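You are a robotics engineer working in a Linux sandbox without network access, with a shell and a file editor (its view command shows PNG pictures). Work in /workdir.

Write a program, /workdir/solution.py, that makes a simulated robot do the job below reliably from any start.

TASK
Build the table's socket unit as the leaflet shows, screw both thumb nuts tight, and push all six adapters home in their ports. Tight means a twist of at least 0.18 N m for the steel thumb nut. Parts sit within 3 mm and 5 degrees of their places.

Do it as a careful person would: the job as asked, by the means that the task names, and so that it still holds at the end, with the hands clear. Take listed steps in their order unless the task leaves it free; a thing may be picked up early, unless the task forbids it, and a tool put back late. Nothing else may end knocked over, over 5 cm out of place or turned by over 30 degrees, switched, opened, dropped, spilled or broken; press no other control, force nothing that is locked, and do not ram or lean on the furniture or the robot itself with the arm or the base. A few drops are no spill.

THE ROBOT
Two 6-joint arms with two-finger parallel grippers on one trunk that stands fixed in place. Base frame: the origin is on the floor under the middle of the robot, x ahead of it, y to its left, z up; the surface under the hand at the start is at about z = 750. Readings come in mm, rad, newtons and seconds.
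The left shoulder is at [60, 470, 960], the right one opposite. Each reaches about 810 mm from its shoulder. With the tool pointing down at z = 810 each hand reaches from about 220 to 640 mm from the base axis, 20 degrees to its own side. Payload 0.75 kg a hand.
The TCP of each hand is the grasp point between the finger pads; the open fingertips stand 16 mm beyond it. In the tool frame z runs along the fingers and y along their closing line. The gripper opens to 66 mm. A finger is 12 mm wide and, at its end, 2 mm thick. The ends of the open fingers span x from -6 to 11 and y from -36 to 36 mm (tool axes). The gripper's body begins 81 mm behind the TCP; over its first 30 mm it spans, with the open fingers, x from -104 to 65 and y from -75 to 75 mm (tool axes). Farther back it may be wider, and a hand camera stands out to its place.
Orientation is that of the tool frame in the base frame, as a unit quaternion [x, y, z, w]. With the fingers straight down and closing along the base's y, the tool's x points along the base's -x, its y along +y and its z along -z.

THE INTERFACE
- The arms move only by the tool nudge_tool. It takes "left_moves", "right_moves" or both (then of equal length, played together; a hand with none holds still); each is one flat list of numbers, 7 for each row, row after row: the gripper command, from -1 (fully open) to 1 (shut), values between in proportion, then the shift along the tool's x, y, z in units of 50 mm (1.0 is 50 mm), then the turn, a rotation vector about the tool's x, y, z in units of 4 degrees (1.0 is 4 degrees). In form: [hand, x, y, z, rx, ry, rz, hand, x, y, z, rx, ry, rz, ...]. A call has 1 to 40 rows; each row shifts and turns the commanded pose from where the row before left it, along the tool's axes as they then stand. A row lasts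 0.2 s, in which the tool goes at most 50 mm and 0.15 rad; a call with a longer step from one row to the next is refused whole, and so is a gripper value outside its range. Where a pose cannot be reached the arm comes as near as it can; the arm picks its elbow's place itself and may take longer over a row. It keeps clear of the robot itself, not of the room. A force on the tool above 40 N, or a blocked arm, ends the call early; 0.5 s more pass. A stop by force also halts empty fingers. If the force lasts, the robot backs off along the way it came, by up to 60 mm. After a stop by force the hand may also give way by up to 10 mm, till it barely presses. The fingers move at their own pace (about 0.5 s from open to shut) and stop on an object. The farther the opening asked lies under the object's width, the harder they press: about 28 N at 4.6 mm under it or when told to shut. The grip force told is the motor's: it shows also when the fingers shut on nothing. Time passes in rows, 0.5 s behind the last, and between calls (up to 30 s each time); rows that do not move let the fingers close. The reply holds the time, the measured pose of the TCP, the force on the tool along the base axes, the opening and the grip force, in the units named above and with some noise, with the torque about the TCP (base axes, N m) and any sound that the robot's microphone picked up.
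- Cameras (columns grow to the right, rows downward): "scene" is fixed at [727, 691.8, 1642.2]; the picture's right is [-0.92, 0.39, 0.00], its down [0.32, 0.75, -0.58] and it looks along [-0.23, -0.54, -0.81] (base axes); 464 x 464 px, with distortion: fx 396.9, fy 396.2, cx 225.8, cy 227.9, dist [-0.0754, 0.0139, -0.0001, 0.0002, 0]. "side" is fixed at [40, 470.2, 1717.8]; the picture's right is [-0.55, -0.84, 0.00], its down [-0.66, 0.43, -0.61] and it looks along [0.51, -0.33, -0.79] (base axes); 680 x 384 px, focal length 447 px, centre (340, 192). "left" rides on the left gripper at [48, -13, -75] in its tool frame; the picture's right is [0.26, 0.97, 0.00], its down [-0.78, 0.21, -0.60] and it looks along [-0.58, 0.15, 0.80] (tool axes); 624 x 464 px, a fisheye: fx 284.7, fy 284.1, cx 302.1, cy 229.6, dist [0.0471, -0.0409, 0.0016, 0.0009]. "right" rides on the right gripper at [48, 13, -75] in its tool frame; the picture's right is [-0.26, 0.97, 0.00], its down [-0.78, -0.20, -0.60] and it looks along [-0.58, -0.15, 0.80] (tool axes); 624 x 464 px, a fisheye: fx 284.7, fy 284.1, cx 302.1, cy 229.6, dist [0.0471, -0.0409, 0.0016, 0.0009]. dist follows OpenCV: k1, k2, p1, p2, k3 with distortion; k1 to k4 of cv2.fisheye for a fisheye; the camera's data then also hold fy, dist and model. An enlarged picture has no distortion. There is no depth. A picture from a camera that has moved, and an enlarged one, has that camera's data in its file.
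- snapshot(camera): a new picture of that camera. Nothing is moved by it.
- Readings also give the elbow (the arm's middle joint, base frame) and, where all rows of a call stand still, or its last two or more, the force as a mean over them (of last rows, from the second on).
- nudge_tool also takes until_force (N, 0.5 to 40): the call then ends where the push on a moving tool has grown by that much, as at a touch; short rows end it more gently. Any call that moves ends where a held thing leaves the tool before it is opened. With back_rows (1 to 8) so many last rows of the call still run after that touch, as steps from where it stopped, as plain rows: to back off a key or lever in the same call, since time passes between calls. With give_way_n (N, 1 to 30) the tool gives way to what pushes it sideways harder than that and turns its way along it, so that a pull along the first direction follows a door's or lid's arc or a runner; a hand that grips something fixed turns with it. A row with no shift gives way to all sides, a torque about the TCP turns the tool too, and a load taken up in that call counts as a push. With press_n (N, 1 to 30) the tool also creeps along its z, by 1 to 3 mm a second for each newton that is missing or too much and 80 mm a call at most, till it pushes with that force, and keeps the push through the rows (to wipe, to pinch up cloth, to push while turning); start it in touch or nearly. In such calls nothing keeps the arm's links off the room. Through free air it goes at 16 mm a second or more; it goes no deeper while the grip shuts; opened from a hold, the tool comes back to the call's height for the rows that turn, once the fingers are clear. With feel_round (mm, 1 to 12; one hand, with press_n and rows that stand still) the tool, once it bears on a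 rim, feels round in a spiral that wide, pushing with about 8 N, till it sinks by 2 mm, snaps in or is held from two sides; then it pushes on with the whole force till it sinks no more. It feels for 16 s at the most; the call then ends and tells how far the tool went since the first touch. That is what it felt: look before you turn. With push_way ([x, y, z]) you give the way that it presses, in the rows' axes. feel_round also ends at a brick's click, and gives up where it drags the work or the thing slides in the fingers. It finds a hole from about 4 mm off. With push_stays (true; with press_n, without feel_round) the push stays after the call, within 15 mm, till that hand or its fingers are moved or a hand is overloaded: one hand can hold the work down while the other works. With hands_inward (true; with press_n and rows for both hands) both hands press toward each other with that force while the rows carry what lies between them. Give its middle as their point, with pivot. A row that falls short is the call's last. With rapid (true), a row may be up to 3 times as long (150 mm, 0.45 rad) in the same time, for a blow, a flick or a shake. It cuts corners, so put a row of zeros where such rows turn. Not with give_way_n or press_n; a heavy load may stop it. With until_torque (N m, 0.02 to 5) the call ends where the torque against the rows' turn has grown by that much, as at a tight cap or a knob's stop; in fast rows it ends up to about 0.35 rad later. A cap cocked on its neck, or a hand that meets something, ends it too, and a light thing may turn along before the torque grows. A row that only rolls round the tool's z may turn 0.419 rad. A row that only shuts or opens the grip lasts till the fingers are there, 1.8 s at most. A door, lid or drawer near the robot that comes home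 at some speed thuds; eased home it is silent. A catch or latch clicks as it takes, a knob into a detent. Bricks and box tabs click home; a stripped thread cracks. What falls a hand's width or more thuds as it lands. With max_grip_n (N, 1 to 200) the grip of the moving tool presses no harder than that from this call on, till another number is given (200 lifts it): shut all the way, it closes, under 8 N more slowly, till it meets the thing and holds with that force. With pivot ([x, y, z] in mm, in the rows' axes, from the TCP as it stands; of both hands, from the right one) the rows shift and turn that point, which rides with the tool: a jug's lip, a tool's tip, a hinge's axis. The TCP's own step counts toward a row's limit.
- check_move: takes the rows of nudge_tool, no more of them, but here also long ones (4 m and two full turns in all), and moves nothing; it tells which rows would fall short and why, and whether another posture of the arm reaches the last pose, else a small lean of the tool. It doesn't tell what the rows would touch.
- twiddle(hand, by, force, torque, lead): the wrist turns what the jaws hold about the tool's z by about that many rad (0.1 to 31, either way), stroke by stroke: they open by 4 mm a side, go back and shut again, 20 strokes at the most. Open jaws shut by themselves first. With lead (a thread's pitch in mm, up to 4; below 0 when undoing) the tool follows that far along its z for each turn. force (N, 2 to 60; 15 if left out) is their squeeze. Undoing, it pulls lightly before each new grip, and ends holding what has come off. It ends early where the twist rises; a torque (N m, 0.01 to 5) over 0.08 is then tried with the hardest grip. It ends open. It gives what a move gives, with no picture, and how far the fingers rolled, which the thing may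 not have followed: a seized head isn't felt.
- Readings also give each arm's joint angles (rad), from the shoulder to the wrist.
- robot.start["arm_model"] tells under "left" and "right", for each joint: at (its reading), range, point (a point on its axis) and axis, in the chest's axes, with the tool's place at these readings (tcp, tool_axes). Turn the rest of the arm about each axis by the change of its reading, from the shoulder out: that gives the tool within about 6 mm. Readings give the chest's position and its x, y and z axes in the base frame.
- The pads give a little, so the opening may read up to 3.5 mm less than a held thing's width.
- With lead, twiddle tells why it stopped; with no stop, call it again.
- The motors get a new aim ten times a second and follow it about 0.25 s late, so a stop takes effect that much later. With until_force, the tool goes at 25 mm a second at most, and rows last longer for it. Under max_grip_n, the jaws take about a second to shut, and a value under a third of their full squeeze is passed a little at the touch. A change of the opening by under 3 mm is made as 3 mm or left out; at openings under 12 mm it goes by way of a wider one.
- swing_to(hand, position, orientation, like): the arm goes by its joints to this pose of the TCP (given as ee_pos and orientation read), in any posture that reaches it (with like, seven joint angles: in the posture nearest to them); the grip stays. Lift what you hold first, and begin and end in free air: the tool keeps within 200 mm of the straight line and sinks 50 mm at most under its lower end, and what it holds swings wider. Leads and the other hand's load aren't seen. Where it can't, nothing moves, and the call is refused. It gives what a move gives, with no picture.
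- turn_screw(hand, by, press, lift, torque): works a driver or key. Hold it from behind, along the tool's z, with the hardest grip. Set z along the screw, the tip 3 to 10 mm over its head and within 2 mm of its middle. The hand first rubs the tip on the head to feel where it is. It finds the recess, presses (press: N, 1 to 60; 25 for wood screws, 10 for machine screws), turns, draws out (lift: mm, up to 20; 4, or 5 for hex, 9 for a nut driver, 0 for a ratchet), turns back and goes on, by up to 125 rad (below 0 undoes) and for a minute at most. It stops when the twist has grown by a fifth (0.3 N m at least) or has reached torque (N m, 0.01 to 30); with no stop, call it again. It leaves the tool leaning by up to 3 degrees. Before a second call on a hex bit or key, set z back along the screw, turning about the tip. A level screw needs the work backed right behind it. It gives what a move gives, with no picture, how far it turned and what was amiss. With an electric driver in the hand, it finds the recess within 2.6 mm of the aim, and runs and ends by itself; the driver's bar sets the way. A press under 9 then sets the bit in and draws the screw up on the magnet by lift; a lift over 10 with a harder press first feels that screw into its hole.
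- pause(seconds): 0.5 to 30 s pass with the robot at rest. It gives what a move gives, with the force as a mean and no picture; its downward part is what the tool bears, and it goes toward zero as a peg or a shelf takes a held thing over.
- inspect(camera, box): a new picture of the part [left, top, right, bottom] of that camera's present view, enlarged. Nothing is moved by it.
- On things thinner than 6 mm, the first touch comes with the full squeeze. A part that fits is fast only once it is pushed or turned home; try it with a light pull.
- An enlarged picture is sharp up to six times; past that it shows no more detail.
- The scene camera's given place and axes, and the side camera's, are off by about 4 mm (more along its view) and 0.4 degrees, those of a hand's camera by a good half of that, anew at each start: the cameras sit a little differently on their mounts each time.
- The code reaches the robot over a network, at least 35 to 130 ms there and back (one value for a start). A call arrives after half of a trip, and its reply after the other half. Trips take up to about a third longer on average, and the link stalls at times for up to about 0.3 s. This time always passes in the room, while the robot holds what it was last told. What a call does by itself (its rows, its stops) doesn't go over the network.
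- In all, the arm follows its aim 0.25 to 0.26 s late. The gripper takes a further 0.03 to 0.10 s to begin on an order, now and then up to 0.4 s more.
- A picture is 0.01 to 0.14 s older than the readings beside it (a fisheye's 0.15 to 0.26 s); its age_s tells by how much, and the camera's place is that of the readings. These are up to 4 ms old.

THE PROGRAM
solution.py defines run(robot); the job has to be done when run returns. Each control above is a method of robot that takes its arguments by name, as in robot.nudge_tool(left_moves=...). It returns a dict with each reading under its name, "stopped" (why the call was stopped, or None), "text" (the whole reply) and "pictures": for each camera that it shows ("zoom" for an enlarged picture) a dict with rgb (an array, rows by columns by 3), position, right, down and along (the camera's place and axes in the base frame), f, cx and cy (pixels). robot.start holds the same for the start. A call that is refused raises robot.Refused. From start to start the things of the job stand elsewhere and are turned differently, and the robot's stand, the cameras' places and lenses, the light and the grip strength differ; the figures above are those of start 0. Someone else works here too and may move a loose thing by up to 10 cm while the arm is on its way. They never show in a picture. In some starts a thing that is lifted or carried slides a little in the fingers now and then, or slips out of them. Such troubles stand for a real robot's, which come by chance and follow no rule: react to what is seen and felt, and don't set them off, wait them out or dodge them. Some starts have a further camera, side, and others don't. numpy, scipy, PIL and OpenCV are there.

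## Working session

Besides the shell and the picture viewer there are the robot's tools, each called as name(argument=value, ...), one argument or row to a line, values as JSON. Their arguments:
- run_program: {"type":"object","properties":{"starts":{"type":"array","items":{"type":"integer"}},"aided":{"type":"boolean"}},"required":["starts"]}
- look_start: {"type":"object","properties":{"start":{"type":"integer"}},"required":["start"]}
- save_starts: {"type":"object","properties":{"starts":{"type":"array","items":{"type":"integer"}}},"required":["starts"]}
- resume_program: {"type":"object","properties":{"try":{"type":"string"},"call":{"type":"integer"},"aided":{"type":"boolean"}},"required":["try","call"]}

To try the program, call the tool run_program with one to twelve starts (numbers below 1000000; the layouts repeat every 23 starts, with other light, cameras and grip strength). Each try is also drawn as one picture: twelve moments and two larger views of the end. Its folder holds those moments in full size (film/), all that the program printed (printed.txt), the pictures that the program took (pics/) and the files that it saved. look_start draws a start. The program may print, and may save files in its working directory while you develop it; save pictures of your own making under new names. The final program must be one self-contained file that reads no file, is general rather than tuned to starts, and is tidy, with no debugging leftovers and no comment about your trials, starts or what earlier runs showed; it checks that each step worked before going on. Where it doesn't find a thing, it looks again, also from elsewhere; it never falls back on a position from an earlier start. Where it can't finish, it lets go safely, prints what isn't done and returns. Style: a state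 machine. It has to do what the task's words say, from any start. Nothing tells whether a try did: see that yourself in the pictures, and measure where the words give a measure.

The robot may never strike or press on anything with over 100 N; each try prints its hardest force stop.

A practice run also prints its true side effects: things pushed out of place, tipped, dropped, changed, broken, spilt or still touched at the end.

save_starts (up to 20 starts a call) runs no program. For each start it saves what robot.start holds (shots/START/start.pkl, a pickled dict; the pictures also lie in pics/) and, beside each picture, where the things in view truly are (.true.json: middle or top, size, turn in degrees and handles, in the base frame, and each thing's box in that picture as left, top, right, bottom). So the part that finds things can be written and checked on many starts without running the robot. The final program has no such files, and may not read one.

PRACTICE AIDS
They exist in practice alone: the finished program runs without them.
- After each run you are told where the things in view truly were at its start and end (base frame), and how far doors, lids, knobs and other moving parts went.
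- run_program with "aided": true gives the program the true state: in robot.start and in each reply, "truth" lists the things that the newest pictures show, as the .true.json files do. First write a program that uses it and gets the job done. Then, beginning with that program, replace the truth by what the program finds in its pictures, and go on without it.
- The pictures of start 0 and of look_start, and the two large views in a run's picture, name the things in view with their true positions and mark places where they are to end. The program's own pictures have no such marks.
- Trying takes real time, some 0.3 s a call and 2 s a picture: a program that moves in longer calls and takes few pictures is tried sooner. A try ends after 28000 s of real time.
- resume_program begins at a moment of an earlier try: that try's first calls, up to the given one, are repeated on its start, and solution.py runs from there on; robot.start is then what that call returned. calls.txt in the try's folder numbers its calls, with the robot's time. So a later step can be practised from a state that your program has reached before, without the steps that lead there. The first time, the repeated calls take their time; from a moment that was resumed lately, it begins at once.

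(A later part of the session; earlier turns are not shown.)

View /workdir/shots/14/pics/000_scene.png

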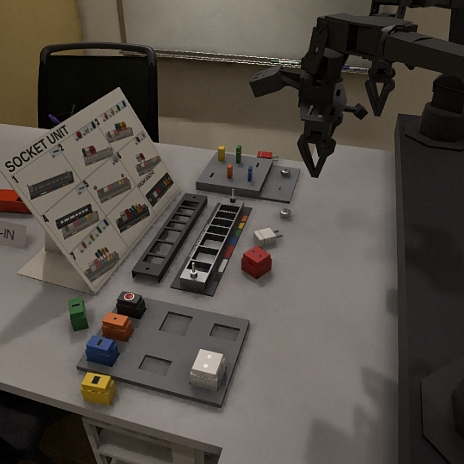

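```bash
cd /workdir; ls; wc -l src/*.py; cat src/00_head.py src/10_geometry.py src/20_shapes.py
```

```text
build.py
dev
lt.py
montage.py
pics
runs
shots
solution.py
src
start0
v
    10 src/00_head.py
   125 src/10_geometry.py
   257 src/20_shapes.py
   249 src/30_vision.py
    99 src/35_search.py
   367 src/40_arm.py
   133 src/50_room.py
   183 src/55_things.py
   136 src/60_plan.py
   180 src/70_bench.py
   258 src/75_lookout.py
   252 src/80_hands.py
    86 src/85_nuts.py
   168 src/90_job.py
  2503 total
"""Builds the table socket unit."""
import itertools
from collections import namedtuple

import cv2
import numpy as np
from numpy.lib.stride_tricks import sliding_window_view
from scipy.optimize import least_squares
from scipy.spatial import ConvexHull
from scipy.spatial.transform import Rotation
# ---------------------------------------------------------------- geometry

X, Y, Z = np.eye(3)
rad = np.radians


def rot(vector):
    return cv2.Rodrigues(np.asarray(vector, float))[0]


def rotvec(matrix):
    return Rotation.from_matrix(matrix[:3, :3]).as_rotvec()


def frame(rotation=None, origin=(0, 0, 0)):
    pose = np.eye(4)
    if rotation is not None:
        pose[:3, :3] = rotation
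    pose[:3, 3] = origin
    return pose


def shift(x=0.0, y=0.0, z=0.0):
    return frame(None, (x, y, z))


def turn(axis, angle):
    return frame(rot(np.asarray(axis) * angle))


def inverse(pose):
    return frame(pose[:3, :3].T, -pose[:3, :3].T @ pose[:3, 3])


def apply(pose, points):
    return np.asarray(points, float) @ pose[:3, :3].T + pose[:3, 3]


def moved(pose, step):
    """The pose carried along a step given in the outer axes."""
    return shift(*step) @ pose


def unit(vector):
    return vector / (np.linalg.norm(vector, axis=-1, keepdims=True) + 1e-12)


def norm(vector):
    return float(np.linalg.norm(vector))


def wrap(angle):
    return (angle + np.pi) % (2 * np.pi) - np.pi


def heading(vector):
    return np.arctan2(vector[1], vector[0])


def toward(point, eye, z):
    """Where the way from a point to an eye has the height z."""
    return point + (eye - point) * (z - point[2]) / (eye[2] - point[2])


def angle_between(a, b):
    return float(np.arccos(np.clip(unit(a) @ unit(b), -1, 1)))


def small_move(twist):
    """The pose change for six numbers: a rotation vector, then a shift."""
    return frame(rot(twist[:3]), twist[3:])


def twist_of(pose):
    return np.r_[rotvec(pose), pose[:3, 3]]


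def adjoint(pose):
    """Carries twists from the pose's own axes into the outer ones."""
    rotation, (x, y, z) = pose[:3, :3], pose[:3, 3]
    out = np.zeros((6, 6))
    out[:3, :3] = out[3:, 3:] = rotation
    out[3:, :3] = np.array([[0, -z, y], [z, 0, -x], [-y, x, 0]]) @ rotation
    return out


def spread(pose, degrees, mm):
    """Covariance, in the outer axes, of an error about and along a pose's own axes."""
    columns = adjoint(pose) * np.r_[rad(degrees) * np.ones(3), mm * np.ones(3)]
    return columns @ columns.T


def carried(pose, covariance):
    columns = adjoint(pose)
    return columns @ covariance @ columns.T


def between(a, b, part):
    """The pose that lies this part of the way from a to b."""
    step = inverse(a) @ b
    return a @ frame(rot(rotvec(step) * part), step[:3, 3] * part)


def box_corners(low, high):
    return np.array(list(itertools.product(*zip(low, high))), float)


def hull_planes(points, margin=0.0):
    """Rows (normal, offset) of the convex hull; inside, normal . x + offset < 0."""
    planes = np.unique(np.round(ConvexHull(points).equations, 5), axis=0)
    planes[:, 3] -= margin
    return planes


def box_planes(low, high):
    return np.r_[np.c_[-np.eye(3), low], np.c_[np.eye(3), -np.asarray(high, float)]]


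def planes_in(pose, planes):
    return planes @ inverse(pose)


def box_solids(boxes, margin=0.0):
    """The planes round boxes that are given as (pose, low corner, high corner)."""
    return [planes_in(pose, box_planes(np.subtract(low, margin), np.add(high, margin))) for pose, low, high in boxes]
# ---------------------------------------------------------------- shapes of the things

HUES = {"red": 358, "orange": 24, "yellow": 48, "green": 128, "blue": 218}
TINTS = ["any", "dark", "light", *HUES]
WAYS = np.array([(np.cos(angle), np.sin(angle)) for angle in np.arange(16) * np.pi / 8])


class Shape:
    """A thing as the cameras see it: points along its edges, and the solids that hide them."""

    def __init__(self, spacing):
        self.spacing = spacing
        self.solids = []
        self.boxes = []
        self._rows, self._corners = [], []

    def _add(self, point, along, face_a, face_b, radius, flat, tint):
        self._rows.append(np.r_[point, unit(along), face_a, face_b, radius, flat, TINTS.index(tint)])

    def edge(self, a, b, face_a, face_b, tint="any", radius=0.0, flat=False, trim=0.0):
        """An edge between two faces. A flat one is the border of a mark: face_b points out of it."""
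        a, b = np.array(a, float), np.array(b, float)
        a, b = a + trim * unit(b - a), b - trim * unit(b - a)
        count = max(2, round(norm(b - a) / self.spacing))
        for k in range(count):
            self._add(a + (b - a) * (k + 0.5) / count, b - a, face_a, face_b, radius, flat, tint)

    def mark(self, x, y, half_x, half_y, z, tint="any", trim=0.3):
        """A rectangle on a face that looks up."""
        for side in (-1, 1):
            self.edge((x - half_x, y + side * half_y, z), (x + half_x, y + side * half_y, z),
                      Z, side * Y, tint, flat=True, trim=trim)
            self.edge((x + side * half_x, y - half_y, z), (x + side * half_x, y + half_y, z),
                      Z, side * X, tint, flat=True, trim=trim)

    def ring(self, x, y, z, radius, tint="any", count=12, face=Z, flat=True):
        for angle in np.arange(count) * 2 * np.pi / count:
            out = np.array([np.cos(angle), np.sin(angle), 0])
            self._add(np.array([x, y, z]) + radius * out, np.cross(Z, out), face, out, 0, flat, tint)

    def rod(self, x, y, z0, z1, radius, tint="any", solid=True):
        """The two outlines of an upright cylinder."""
        for side in (-1, 1):
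            self.edge((x, y, z0), (x, y, z1), 0 * Z, 0 * Z, tint, radius=side * radius)
        if solid:
            self.solid((x - 0.7 * radius, y - 0.7 * radius, z0), (x + 0.7 * radius, y + 0.7 * radius, z1))

    def band(self, width, depth, z0, z1, radius, tint):
        """A stripe round an upright box of that tint."""
        x, y = width / 2, depth / 2
        for (z, out), side in itertools.product(((z0, Z), (z1, -Z)), (-1, 1)):
            self.edge((radius - x, side * y, z), (x - radius, side * y, z), side * Y, out, tint, flat=True)
            self.edge((side * x, radius - y, z), (side * x, y - radius, z), side * X, out, tint, flat=True)

    def solid(self, low, high):
        self.solids.append(box_planes(np.add(low, 0.05), np.subtract(high, 0.05)))

    def block(self, low, high, tint="any", radius=0.0, foot=True):
        """A box whose edges are rounded by radius."""
        limits = np.array([np.add(low, radius), np.subtract(high, radius)], float)
        for along in range(3):
            first, second = (along + 1) % 3, (along + 2) % 3
            for i, j in itertools.product((0, 1), repeat=2):
                face_a, face_b = np.eye(3)[first] * (2 * i - 1), np.eye(3)[second] * (2 * j - 1)
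                if foot or min(face_a[2], face_b[2]) >= 0:
                    ends = limits.copy()
                    ends[:, first], ends[:, second] = limits[i, first], limits[j, second]
                    self.edge(ends[0], ends[1], face_a, face_b, tint, radius, trim=0.5)
        for signs in itertools.product((-1, 1), (-1, 1), (-1, 1) if foot else (1,)):
            if radius > 2:
                middle = np.where(np.array(signs) < 0, *limits)
                self._corners.append(np.r_[middle, signs, radius, TINTS.index(tint)])
        self.solid(np.add(low, 0.45 * radius), np.subtract(high, 0.45 * radius))
        self.boxes.append((np.array(low, float), np.array(high, float)))

    def done(self, own_solids=None):
        """own_solids are those that hide its own edges, if it has windows."""
        self.own_solids = self.solids if own_solids is None else own_solids
        rows = np.array(self._rows)
        self.points, self.along = rows[:, 0:3], rows[:, 3:6]
        self.face_a, self.face_b = rows[:, 6:9], rows[:, 9:12]
        self.radius, self.flat, self.tint = rows[:, 12], rows[:, 13] > 0, rows[:, 14].astype(int)
        self.corners = np.reshape(self._corners, (-1, 8))
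        return self

    def _round_corners(self, eye):
        view = unit(eye - self.corners[:, :3])[:, None]
        first = unit(np.cross(view, (0.3, 0.5, 0.8)))
        out = WAYS[:, :1] * first + WAYS[:, 1:] * np.cross(view, first)
        corner, way = np.nonzero((out * self.corners[:, None, 3:6] > 0).all(2))
        out, rows = out[corner, way], self.corners[corner]
        return (rows[:, :3] + rows[:, 6:7] * out, np.cross(view[corner, 0], out), out, rows[:, 7].astype(int),
                np.zeros(len(rows), bool))

    def seen_from(self, eye):
        """The edges that face an eye: points, their ways, outward ways, tints, and which are creases."""
        view = unit(eye - self.points)
        a, b = (self.face_a * view).sum(1), (self.face_b * view).sum(1)
        rod = ~self.face_a.any(1)
        crease = (a > 0) & (b > 0) & ~self.flat
        keep = np.where(self.flat, a > 0.12, np.maximum(a, b) > 0.03) | rod
        keep &= ~(crease & (self.radius > 1.0))
        out = np.cross(self.along, view)
        keep &= np.arange(len(keep)) * 0.618 % 1 < 1.15 * np.linalg.norm(out, axis=1)
        out = unit(out)
        lean = np.where(self.flat[:, None], self.face_b, self.face_a + self.face_b)
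        out *= np.where(rod, np.sign(self.radius), np.sign((out * lean).sum(1)))[:, None]
        offset = np.where(crease[:, None], unit(lean), out)
        points = self.points + offset * np.abs(self.radius)[:, None]
        rows = points[keep], self.along[keep], out[keep], self.tint[keep], crease[keep]
        return tuple(map(np.concatenate, zip(rows, self._round_corners(eye)))) if len(self.corners) else rows


def hidden(eye, points, solids):
    """Which points have one of the convex solids between them and the eye."""
    out = np.zeros(len(points), bool)
    for planes in solids:
        at_point = points @ planes[:, :3].T + planes[:, 3]
        slope = (planes[:, :3] @ eye + planes[:, 3]) - at_point
        crossing = -at_point / np.where(np.abs(slope) < 1e-9, 1e-9, slope)
        enter = np.where(slope < 0, crossing, 0).max(1)
        leave = np.where(slope < 0, 1, crossing).min(1)
        out |= np.maximum(enter, 0) < np.minimum(leave, 1)
    return out


# The housing's axes: origin on the table under its middle, x toward the orange bay, z up.
BAYS = {"black": -110.7, "white": -70.8, "red": -21.9, "blue": 18.0, "green": 48.9, "yellow": 79.8,
        "orange": 110.7}
MODULE_WIDTH = {colour: 45.0 if colour in ("white", "red") else 27.0 for colour in BAYS}
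BAY_FLOOR, RIM, STUD_X, COLLAR_TOP, ROOF_TOP, STUD_TOP = 8.0, 25.1, 142.9, 37.5, 42.5, 59.6
LABEL_Y, LABEL_Z = -38.15, 3.6


def housing_shape(bays=True):
    shape = Shape(4.0)
    shape.block((-162.4, -44.8, 0), (162.4, 44.8, 3.3), foot=False)
    shape.block((-153.5, -26.15, 3.3), (153.5, 26.15, RIM), foot=False)
    for colour, x in BAYS.items():
        half = MODULE_WIDTH[colour] / 2
        if bays:
            shape.mark(x, 0, half + 0.7, 23.25, RIM)
        if colour != "black":
            shape.mark(x, LABEL_Y, half - 1.93, 5.1, LABEL_Z, "light" if colour == "white" else colour)
    for x in (-STUD_X, STUD_X):
        shape.rod(x, 0, RIM + 1, COLLAR_TOP, 7.0)
        shape.rod(x, 0, COLLAR_TOP + 4, STUD_TOP - 1, 3.0)
        shape.ring(x, 0, COLLAR_TOP, 7.0)
    return shape.done()


# A module's axes: origin in the middle of its foot, x along the row of bays.
MODULE_DEPTH, SHOULDER, MODULE_TOP, HEAD_DEPTH = 45.0, 30.0, 42.0, 39.0
PORTS = {"blue": (6.9, 3.5), "green": (8.3, 3.4), "yellow": (7.2, 5.0)}
PIN_X = 9.5


def tint_of(colour):
    return colour if colour in HUES else "any"


def module_shape(colour):
    shape, x, y = Shape(1.5), MODULE_WIDTH[colour] / 2, MODULE_DEPTH / 2
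    shape.block((-x, -y, 0), (x, y, SHOULDER), tint_of(colour), 1.8)
    shape.block((2 - x, -HEAD_DEPTH / 2, SHOULDER - 2), (x - 2, HEAD_DEPTH / 2, MODULE_TOP), tint_of(colour), 1.8, False)
    if colour in PORTS:
        shape.mark(0, 0, *PORTS[colour], MODULE_TOP)
    elif colour == "orange":
        shape.ring(0, 0, MODULE_TOP, 2.25, "dark")
    elif colour == "black":
        shape.ring(0, 0, MODULE_TOP + 0.3, 9.1, count=24)
        shape.ring(0, 0, MODULE_TOP + 2.2, 6.9, "red", 24)
    else:
        for side in (-1, 1):
            shape.ring(side * PIN_X, 0, MODULE_TOP, 2.9, "dark", 16)
    return shape.done()


# A plug's axes: origin in the middle of the face that meets the module, z up its body.
Plug = namedtuple("Plug", "width depth height tip")
PLUGS = {"white": Plug(36, 22, 42, 19), "red": Plug(36, 22, 42, 19), "blue": Plug(18, 9, 40, 9),
         "green": Plug(21, 11, 50, 9), "yellow": Plug(19, 17, 40, 13), "orange": Plug(16, 12, 36, 14)}
CHARGERS = ("white", "red")


def plug_shape(colour):
    shape, (width, depth, height, tip) = Shape(1.3), PLUGS[colour]
    shape.block((-width / 2, -depth / 2, 0), (width / 2, depth / 2, height), tint_of(colour), 3.0)
    shape.band(width + 0.3, depth + 0.3, 0.74 * height - 0.85, 0.74 * height + 0.85, 3.0, tint_of(colour))
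    if colour in CHARGERS:
        for side in (-1, 1):
            shape.rod(side * PIN_X, 0, 2.5 - tip, -1, 1.9)
    return shape.done()


# A thumb nut's axes: origin in the middle of its hub's underside, z up through the head.
NUT_RADIUS, NUT_HEIGHT, HUB_RADIUS, HUB_HEIGHT, BORE = 13.0, 16.0, 7.8, 4.5, 3.35


def nut_shape():
    shape = Shape(1.2)
    shape.rod(0, 0, HUB_HEIGHT + 1.5, NUT_HEIGHT - 1.5, NUT_RADIUS - 0.2)
    shape.rod(0, 0, 0.5, HUB_HEIGHT - 0.5, HUB_RADIUS)
    shape.ring(0, 0, NUT_HEIGHT, BORE, "dark", 32)
    shape.ring(0, 0, NUT_HEIGHT, NUT_RADIUS - 0.85, count=44, flat=False)
    shape.ring(0, 0, HUB_HEIGHT + 0.4, NUT_RADIUS - 0.5, count=28, face=-Z, flat=False)
    shape.ring(0, 0, 0, HUB_RADIUS, count=20, face=-Z, flat=False)
    shape.boxes.append((np.array([-12.0, -12.0, 0.0]), np.array([12.0, 12.0, NUT_HEIGHT])))
    return shape.done()


# The hood's axes: like the housing's, with the origin at the level of its lower edges.
HOOD_X, HOOD_Y, HOOD_TOP, HOOD_ROOF, HOOD_RIM = 156.6, 29.5, 20.7, 4.5, 9.0


def hood_pieces():
    """The hood's rims and ribs, and its two sides, as boxes."""
    roof, inner = HOOD_TOP - HOOD_ROOF, HOOD_Y - HOOD_RIM
    edges = [-HOOD_X, *(x + side * (MODULE_WIDTH[colour] / 2 - 1) for colour, x in BAYS.items() for side in (-1, 1)), HOOD_X]
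    pieces = [((left, -inner, roof), (right, inner, HOOD_TOP)) for left, right in zip(edges[::2], edges[1::2])]
    for near, far in ((-HOOD_Y, -inner), (inner, HOOD_Y)):
        pieces.append(((-HOOD_X, near, 0), (HOOD_X, far, HOOD_TOP)))
    return pieces


def hood_shape():
    shape, roof, inner = Shape(1.5), HOOD_TOP - HOOD_ROOF, HOOD_Y - HOOD_RIM
    shape.block((-HOOD_X, -HOOD_Y, roof), (HOOD_X, HOOD_Y, HOOD_TOP), foot=False)
    for side in (-1, 1):
        shape.edge((-HOOD_X, side * HOOD_Y, 0), (HOOD_X, side * HOOD_Y, 0), side * Y, -Z, "dark")
        shape.ring(side * STUD_X, 0, HOOD_TOP, 4.0, count=16)
        for colour, x in BAYS.items():
            half = MODULE_WIDTH[colour] / 2 - 1
            shape.edge((x - half, side * inner, HOOD_TOP), (x + half, side * inner, HOOD_TOP), Z, -side * Y)
            for z, face in ((HOOD_TOP, Z), (roof, -Z)):
                shape.edge((x + side * half, -inner, z), (x + side * half, inner, z), face, -side * X, "dark")
    shape.solids = []
    shape.solid((-HOOD_X, -HOOD_Y, 0), (HOOD_X, HOOD_Y, HOOD_TOP))
    shape.boxes = [(np.array([-HOOD_X, -HOOD_Y, 0]), np.array([HOOD_X, HOOD_Y, HOOD_TOP]))]
    return shape.done([box_planes(np.add(low, 0.05) * (1, 1, 0) + (0, 0, roof + 0.05), np.subtract(high, 0.05))
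                       for low, high in hood_pieces()])


# One finger in the tool's axes, its y counted outward from half the opening.
FINGER_PIECES = [
    [(x, y, z) for xs, ys, z in (((-4.5, 5.5), (0, 2), 16), ((-20, 19), (4.5, 20), -39))
     for x in xs for y in ys],
    [(x, y, z) for xs, ys, z in (((-20, 19), (4.5, 20), -39), ((-24, 28), (5.5, 23), -50),
                                 ((-25, 29), (6, 23), -60), ((-19, 19), (7, 23), -81))
     for x in xs for y in ys]]
FINGER_SOLIDS = [hull_planes(np.array(piece) * (1, side, 1), 1.5) for side in (-1, 1) for piece in FINGER_PIECES]


def finger_solids(opening):
    sides = (-1, -1, 1, 1)
    fingers = [planes_in(shift(y=side * opening / 2), planes) for side, planes in zip(sides, FINGER_SOLIDS)]
    return fingers + [box_planes((-28, -75, -105), (28, 75, -79))]
```

```bash
cd /workdir; cat src/30_vision.py src/35_search.py
```

```text
# ---------------------------------------------------------------- pictures and edge fitting

class Picture:
    """One picture with its lens. Colours are scaled so that the table top is about (1, 1, 1)."""

    def __init__(self, data, table_colour=None):
        self.f, self.fy = data["f"], data.get("fy", data["f"])
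        self.centre = np.array([data["cx"], data["cy"]], float)
        self.lens, self.dist = data.get("model"), data.get("dist")
        axes = np.c_[data["right"], data["down"], data["along"]]
        self.told_pose = frame(Rotation.from_matrix(axes).as_matrix(), data["position"])
        self.pose = self.told_pose
        self.doubt = spread(self.pose, 0.4, 5.0)
        self.blockers = []
        rgb = np.asarray(data["rgb"], np.float32)
        self.table_colour = self._grey(rgb) if table_colour is None else table_colour
        self.rgb = cv2.GaussianBlur(rgb, (0, 0), 0.6) / self.table_colour
        self.size = np.array(rgb.shape[1::-1])

    @staticmethod
    def _grey(rgb):
        pixels = rgb[::4, ::4].reshape(-1, 3)
        top = pixels.max(1)
        pixels = pixels[(top - pixels.min(1) < 0.22 * top) & (top > 0.55 * np.percentile(top, 97))]
        return np.median(pixels, axis=0).astype(np.float32) if len(pixels) > 50 else np.float32([140] * 3)

    def project(self, points):
        """Pixels of points given in the camera's axes."""
        xy, z = points[..., :2], points[..., 2:]
        if self.lens == "fisheye":
            radius = np.linalg.norm(xy, axis=-1, keepdims=True) + 1e-9
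            angle = np.arctan2(radius, z)
            flat = xy / radius * angle * np.polyval([*self.dist[::-1], 1], angle ** 2)
        else:
            flat = xy / np.maximum(z, 1e-3)
            if self.lens:
                flat = flat * np.polyval([*self.dist[1::-1], 1], np.minimum((flat ** 2).sum(-1, keepdims=True), 1))
        return self.centre + flat * (self.f, self.fy)

    def pixels(self, points):
        return self.project(apply(inverse(self.pose), points))

    def rays(self, pixels):
        """Directions of pixels, in the room's axes."""
        flat = (np.asarray(pixels, float) - self.centre) / (self.f, self.fy)
        bent = np.linalg.norm(flat, axis=-1, keepdims=True) + 1e-9
        true = bent
        if self.lens:
            terms = [*(self.dist[::-1] if self.lens == "fisheye" else self.dist[1::-1]), 1]
            for _ in range(8):
                true = bent / np.polyval(terms, true ** 2)
        angle = true if self.lens == "fisheye" else np.arctan(true)
        return np.concatenate([flat / bent * np.sin(angle), np.cos(angle)], -1) @ self.pose[:3, :3].T

    def on_level(self, pixels, z):
        """Where pixels meet the level z."""
        rays, eye = self.rays(pixels), self.pose[:3, 3]
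        return eye + rays * (z - eye[2]) / np.minimum(rays[..., 2:], -0.02)

    def inside(self, pixels, margin=3):
        ok = ((pixels > margin) & (pixels < self.size - 1 - margin)).all(-1)
        if self.lens == "fisheye":
            ok &= np.linalg.norm(pixels - self.centre, axis=-1) < 1.07 * self.f
        return ok

    def shows(self, points, solids=()):
        """Which points of the room lie in the picture with nothing known before them."""
        local = apply(inverse(self.pose), points)
        return ((local[:, 2] > 5) & self.inside(self.project(local))
                & ~hidden(np.zeros(3), local, self.blockers) & ~hidden(self.pose[:3, 3], points, solids))

    def colours(self, pixels):
        grid = np.asarray(pixels, np.float32)
        flat = grid.reshape(-1, grid.shape[-2], 2)
        return cv2.remap(self.rgb, flat, None, cv2.INTER_LINEAR,
                         borderMode=cv2.BORDER_REPLICATE).reshape(*grid.shape[:-1], 3)


def hue_and_depth(rgb):
    """Hue in degrees, and how deep the colour is (0 for grey)."""
    shape = rgb.shape[:-1]
    hsv = cv2.cvtColor(np.ascontiguousarray(rgb, np.float32).reshape(1, -1, 3), cv2.COLOR_RGB2HSV)[0]
    return hsv[:, 0].reshape(shape), (hsv[:, 1] * hsv[:, 2] / (hsv[:, 2] + 0.08)).reshape(shape)


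def likeness(hue, depth, colour):
    """From 0 to 1: how well a hue and depth fit one of the parts' colours."""
    width = 14 if colour in ("red", "orange", "yellow") else 32
    off = np.abs((hue - HUES[colour] + 180) % 360 - 180)
    return np.clip((width - off) / (0.35 * width), 0, 1) * np.clip((depth - 0.14) / 0.14, 0, 1)


def edge_candidates(picture, pixels, normals, tints, creases, window, count=4):
    """Steps in colour along each normal: their offsets in pixels, and their strengths from 0 to 1."""
    step = 0.5 if window < 6 else 1.0
    reach = np.arange(-window - 3, window + 3.01, step)
    line = pixels[:, None] + reach[None, :, None] * normals[:, None]
    side = normals[:, None, ::-1] * (1.3, -1.3)
    profile = (picture.colours(line - side) + picture.colours(line) + picture.colours(line + side)) / 3
    near, far = round(1 / step), round(2 / step)
    size = profile.shape[1] - 2 * far
    middle, before, after = (profile[:, k:k + size] for k in (far, 0, 2 * far))
    change = np.linalg.norm(profile[:, far + near:far + near + size] - profile[:, far - near:far - near + size], axis=2)
    contrast = change / (0.035 + 0.06 * middle.mean(2))
    strength = contrast ** 2 / (1 + contrast ** 2)
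    hue, depth = hue_and_depth(profile)
    for index in np.unique(tints):
        rows, tint = tints == index, TINTS[index]
        if tint in HUES:
            like = likeness(hue[rows], depth[rows], tint)
            inner, outer = like[:, :size], like[:, 2 * far:]
            strength[rows] *= 0.02 + inner * np.where(creases[rows, None], 0.7 * outer, 1 - 0.65 * outer)
        elif tint != "any":
            rises = after[rows].sum(2) > before[rows].sum(2)
            strength[rows] *= np.where(creases[rows, None] | (rises == (tint == "dark")), 1, 0.1)
    left, mid, right = change[:, :-2], change[:, 1:-1], change[:, 2:]
    strength = np.where((mid > left) & (mid >= right), strength[:, 1:-1], 0)
    offsets = reach[far + 1:-far - 1] + 0.5 * step * (left - right) / np.minimum(left - 2 * mid + right, -1e-6)
    best = np.argsort(-strength, axis=1)[:, :count]
    return np.take_along_axis(offsets, best, 1), np.take_along_axis(strength, best, 1)


Fit = namedtuple("Fit", "pose doubt support count evidence")
Fit.__doc__ = """A fitted pose and its covariance, the share of the edges in view that were found,
their number, and the information that the picture alone gives."""
NO_FIT = Fit(None, None, 0.0, 0, None)
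EDGE_NOISE = 1.5


def uncrowded(pixels, cell=5):
    """Picks one of the pixels in each small square of the picture."""
    picked = np.zeros(len(pixels), bool)
    picked[np.unique(pixels // cell @ (1, 1000), return_index=True)[1]] = True
    return picked


def fit_shape(picture, shape, pose, doubt, solids=(), tries=40, widest=45.0):
    """Moves a shape from a guessed pose in the room till its edges lie on the picture's.

    doubt is the covariance of the guess against the camera; solids may hide parts of the shape."""
    to_camera = inverse(picture.pose)
    first = local = to_camera @ pose
    columns = np.linalg.cholesky(carried(to_camera, doubt) + np.diag([1e-12] * 3 + [1e-8] * 3))
    blockers = picture.blockers + [planes_in(to_camera, planes) for planes in solids]
    random = np.random.default_rng(0)
    z, window = np.zeros(6), None
    for stage in range(6):
        eye = inverse(local)[:3, 3]
        points, along, out, tints, creases = shape.seen_from(eye)
        spots = apply(local, points)
        pixels = picture.project(spots)
        keep = (spots[:, 2] > 5) & picture.inside(pixels)
        keep[keep] = uncrowded(pixels[keep])
        keep[keep] = ~hidden(eye, points[keep], shape.own_solids)
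        keep[keep] = ~hidden(np.zeros(3), spots[keep], blockers)
        if keep.sum() < 8:
            return Fit(pose, doubt, 0.0, 0, np.zeros((6, 6)))
        spots, pixels, tints, creases = spots[keep], pixels[keep], tints[keep], creases[keep]
        slope = np.stack([picture.project(spots + 0.01 * axis) - pixels for axis in (X, Y, Z)], -1) / 0.01
        way, outward = (np.einsum("nij,nj->ni", slope, v[keep] @ local[:3, :3].T) for v in (along, out))
        normals = unit(way[:, ::-1] * (1, -1))
        normals *= np.where((normals * outward).sum(1) < 0, -1, 1)[:, None]
        pull = np.einsum("ni,nij->nj", normals, slope)
        plain = np.c_[np.cross(spots, pull), pull]
        rows = plain @ columns
        if window is None:
            window = float(np.clip(2.2 * np.percentile(np.linalg.norm(rows, axis=1), 70), 3.0, widest))
        offsets, strengths = edge_candidates(picture, pixels, normals, tints, creases, window)
        starts = np.zeros((1, 6))
        if window > 5 and stage < 2:
            scale = 1.0 if stage == 0 else window / (2.2 * np.percentile(np.linalg.norm(rows, axis=1), 70))
            starts = np.r_[starts, random.normal(size=(tries, 6)) * min(scale, 1.0)]
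        step, weights = settle_edges(rows, offsets, strengths, z, starts, window)
        z = z + step
        local = small_move(columns @ z) @ first
        if window <= 3.0 and stage > 0 and np.abs(rows @ step).max() < 1.0:
            break
        window = max(3.0, window / 2.5)
    information = (rows.T * weights) @ rows / EDGE_NOISE ** 2
    left = columns @ np.linalg.inv(information + np.eye(6)) @ columns.T
    back = adjoint(to_camera)
    evidence = back.T @ ((plain.T * weights) @ plain) @ back / EDGE_NOISE ** 2
    return Fit(picture.pose @ local, carried(picture.pose, left), float(weights.mean()), len(weights), evidence)


def settle_edges(rows, offsets, strengths, z, starts, window):
    """From several starts, the step that lays most edge points on candidates, and each point's weight."""
    steps = starts.copy()
    products = (rows[:, :, None] * rows[:, None, :]).reshape(len(rows), 36)
    blur = max(window / 3.5, 0.8)
    last = max(window / 12, 0.8)
    while True:
        for _ in range(4):
            miss = offsets[None] - (steps @ rows.T)[:, :, None]
            near = strengths[None] * np.exp(-0.5 * np.minimum((miss / blur) ** 2, 30))
            total = near.sum(2)
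            weights = total / (total + 0.15)
            mean_miss = (near * miss).sum(2) / (total + 1e-9)
            noise = max(EDGE_NOISE, 1.5 * blur) ** 2
            normal = (weights @ products).reshape(-1, 6, 6) / noise + np.eye(6)
            pull = (weights * mean_miss) @ rows / noise - (z + steps)
            steps = steps + np.linalg.solve(normal, pull[:, :, None])[:, :, 0]
        scores = np.log1p(np.minimum(total, 1) / 0.3).sum(1) - 1.0 * ((z + steps) ** 2).sum(1)
        order = np.argsort(-scores)
        if blur <= last:
            return steps[order[0]], np.minimum(weights[order[0]] * 1.15, 1)
        steps = steps[order[:max(3, len(order) // 3)]]
        blur = max(blur / 1.8, last)


def colour_blobs(picture, colour, least=6):
    """Patches of one of the parts' colours: (middle pixel, area, pixels) for each."""
    if not hasattr(picture, "hues"):
        picture.hues = hue_and_depth(picture.rgb)
    mask = (likeness(*picture.hues, colour) > 0.6).astype(np.uint8)
    count, labels, stats, middles = cv2.connectedComponentsWithStats(mask, connectivity=4)
    blobs = []
    for k in range(1, count):
        left, top, width, height, area = stats[k]
        if area >= least:
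            rows, cols = np.nonzero(labels[top:top + height, left:left + width] == k)
            blobs.append((middles[k], area, np.c_[cols + left, rows + top]))
    return blobs


def label_rows(picture, table_z):
    """Guesses of the housing's pose from rows of coloured patches that are spaced like its labels."""
    patches = {}
    for colour in HUES:
        spots = [picture.on_level(middle, table_z + LABEL_Z) for middle, _, _ in colour_blobs(picture, colour)]
        patches[colour] = np.array([s[:2] for s in spots if 250 < s[0] < 850 and abs(s[1]) < 500]).reshape(-1, 2)
    guesses = []
    for one, two in itertools.combinations(sorted(HUES, key=BAYS.get), 2):
        for a, b in itertools.product(patches[one], patches[two]):
            way = (b - a) / (BAYS[two] - BAYS[one])
            if not 0.75 < norm(way) < 1.3:
                continue
            misses = [np.linalg.norm(spots - (a + way * (BAYS[colour] - BAYS[one])), axis=1).min(initial=99)
                      for colour, spots in patches.items()]
            score = sum(max(0.0, 1 - miss / 9) for miss in misses)
            if score > 2.3:
                origin = (a + b) / 2 - unit(way) * (BAYS[one] + BAYS[two]) / 2
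                pose = shift(*origin, table_z) @ turn(Z, heading(way)) @ shift(y=-LABEL_Y)
                guesses.append((score, pose))
    kept = []
    for _, pose in sorted(guesses, key=lambda guess: -guess[0]):
        if all(norm(pose[:2, 3] - other[:2, 3]) > 15 for other in kept):
            kept.append(pose)
    return kept[:3]
# ---------------------------------------------------------------- searching a picture for a shape

UNSEEN = 0.3


class Overhead:
    """A square of one level of the room, as a picture shows it, redrawn from straight above."""

    def __init__(self, picture, centre, half, step, solids=()):
        self.picture, self.centre, self.step = picture, np.asarray(centre, float), step
        self.half = int(np.ceil(half / step))
        xs = np.arange(-self.half, self.half + 1) * step
        self.points = self.centre + np.stack(np.broadcast_arrays(xs[None], xs[:, None], 0.0), -1)
        blur = 0.4 * step * picture.f / norm(self.centre - picture.pose[:3, 3])
        source = cv2.GaussianBlur(picture.rgb, (0, 0), blur) if blur > 0.7 else picture.rgb
        self.rgb = cv2.remap(source, picture.pixels(self.points).astype(np.float32), None, cv2.INTER_LINEAR,
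                             borderMode=cv2.BORDER_REPLICATE)
        self.seen = self.shown(solids)
        self._edges, self._responses = None, {}

    def shown(self, solids):
        """Which cells the picture shows, with none of the solids before them."""
        coarse, nearest = self.points[1::3, 1::3], np.arange(len(self.points)) // 3
        seen = self.picture.shows(coarse.reshape(-1, 3), solids).reshape(coarse.shape[:2])
        return seen.take(nearest, 0, mode="clip").take(nearest, 1, mode="clip")

    def cells(self, points):
        """Columns and rows at which points of the room appear."""
        eye = self.picture.pose[:3, 3]
        flat = eye + (points - eye) * (self.centre[2] - eye[2]) / (points[..., 2:] - eye[2])
        return (flat - self.centre)[..., :2] / self.step + self.half

    @staticmethod
    def _beside(image, way):
        carry = np.float32([[1, 0, -way[0]], [0, 1, -way[1]]])
        return cv2.warpAffine(image, carry, image.shape[1::-1], borderMode=cv2.BORDER_REPLICATE)

    def edges(self):
        """For each of the ways, how much each cell looks like an edge across it."""
        if self._edges is None:
            dx, dy = (cv2.Sobel(self.rgb, cv2.CV_32F, *order, ksize=3) / 4 for order in ((1, 0), (0, 1)))
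            xx, xy, yy = (dx * dx).sum(2), (dx * dy).sum(2), (dy * dy).sum(2)
            contrast = (xx + yy) / (0.035 + 0.06 * self.rgb.mean(2)) ** 2
            across = [(c * c * xx + 2 * c * s * xy + s * s * yy) / (xx + yy + 1e-9) for c, s in WAYS[:8]]
            self._edges = [(contrast / (1 + contrast) * share ** 4).astype(np.float32) for share in across]
        return self._edges * 2

    def response(self, tint, crease):
        """Like edges, for the edges of a thing of this tint."""
        if (tint, crease) not in self._responses:
            like = likeness(*hue_and_depth(self.rgb), tint) if tint in HUES else self.rgb.mean(2)
            maps = []
            for way, edge in zip(WAYS, self.edges()):
                inner, outer = self._beside(like, -1.5 * way), self._beside(like, 1.5 * way)
                if tint in HUES:
                    edge = edge * inner * (0.7 * outer if crease else 1 - 0.65 * outer)
                elif tint != "any" and not crease:
                    edge = edge * np.where((outer > inner) == (tint == "dark"), 1, 0.1)
                edge = edge.astype(np.float32)
                edge = np.maximum(edge, 0.8 * cv2.dilate(edge, np.ones((3, 3), np.uint8)))
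                maps.append(np.where(self.seen, edge, np.float32(UNSEEN)))
            self._responses[tint, crease] = np.array(maps)
        return self._responses[tint, crease]

    def search(self, shape, poses, reach, most=5):
        """Slides a shape from each of the poses by up to reach; returns the best scores, each with its pose."""
        eye, span = self.picture.pose[:3, 3], int(reach / self.step)
        found = []
        for pose in poses:
            own_eye = apply(inverse(pose), eye)
            rows = shape.seen_from(own_eye)
            every = max(1, len(rows[0]) // 130)
            points, along, out, tints, creases = (row[::every] for row in rows)
            spots = apply(pose, points)
            cells = self.cells(spots)
            way, outward = (self.cells(spots + 0.1 * v @ pose[:3, :3].T) - cells for v in (along, out))
            normals = way[:, ::-1] * (1, -1)
            normals *= np.where((normals * outward).sum(1) < 0, -1, 1)[:, None]
            ways = (normals @ WAYS.T).argmax(1)
            cols, lines = np.round(cells).astype(int).T - span
            keep = (np.minimum(cols, lines) >= 0) & (np.maximum(cols, lines) <= 2 * (self.half - span))
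            keep &= ~hidden(own_eye, points, shape.own_solids)
            if keep.sum() < 12:
                continue
            scores = np.zeros((2 * span + 1,) * 2, np.float32)
            for tint, crease in set(zip(tints[keep], creases[keep])):
                these = keep & (tints == tint) & (creases == crease)
                windows = sliding_window_view(self.response(TINTS[tint], crease), scores.shape, (1, 2))
                scores += windows[ways[these], lines[these], cols[these]].sum(0)
            line, col = np.unravel_index(scores.argmax(), scores.shape)
            scale = (spots[:, 2].mean() - eye[2]) / (self.centre[2] - eye[2])
            step = np.array([col - span, line - span, 0]) * self.step * scale
            found.append((float(scores.max() / keep.sum()), moved(pose, step)))
        best = []
        for score, pose in sorted(found, key=lambda entry: -entry[0]):
            if len(best) < most and all(norm(rotvec(inverse(pose) @ other)) > rad(13)
                                        or norm(pose[:3, 3] - other[:3, 3]) > 6 * self.step for _, other in best):
                best.append((score, pose))
        return best
```

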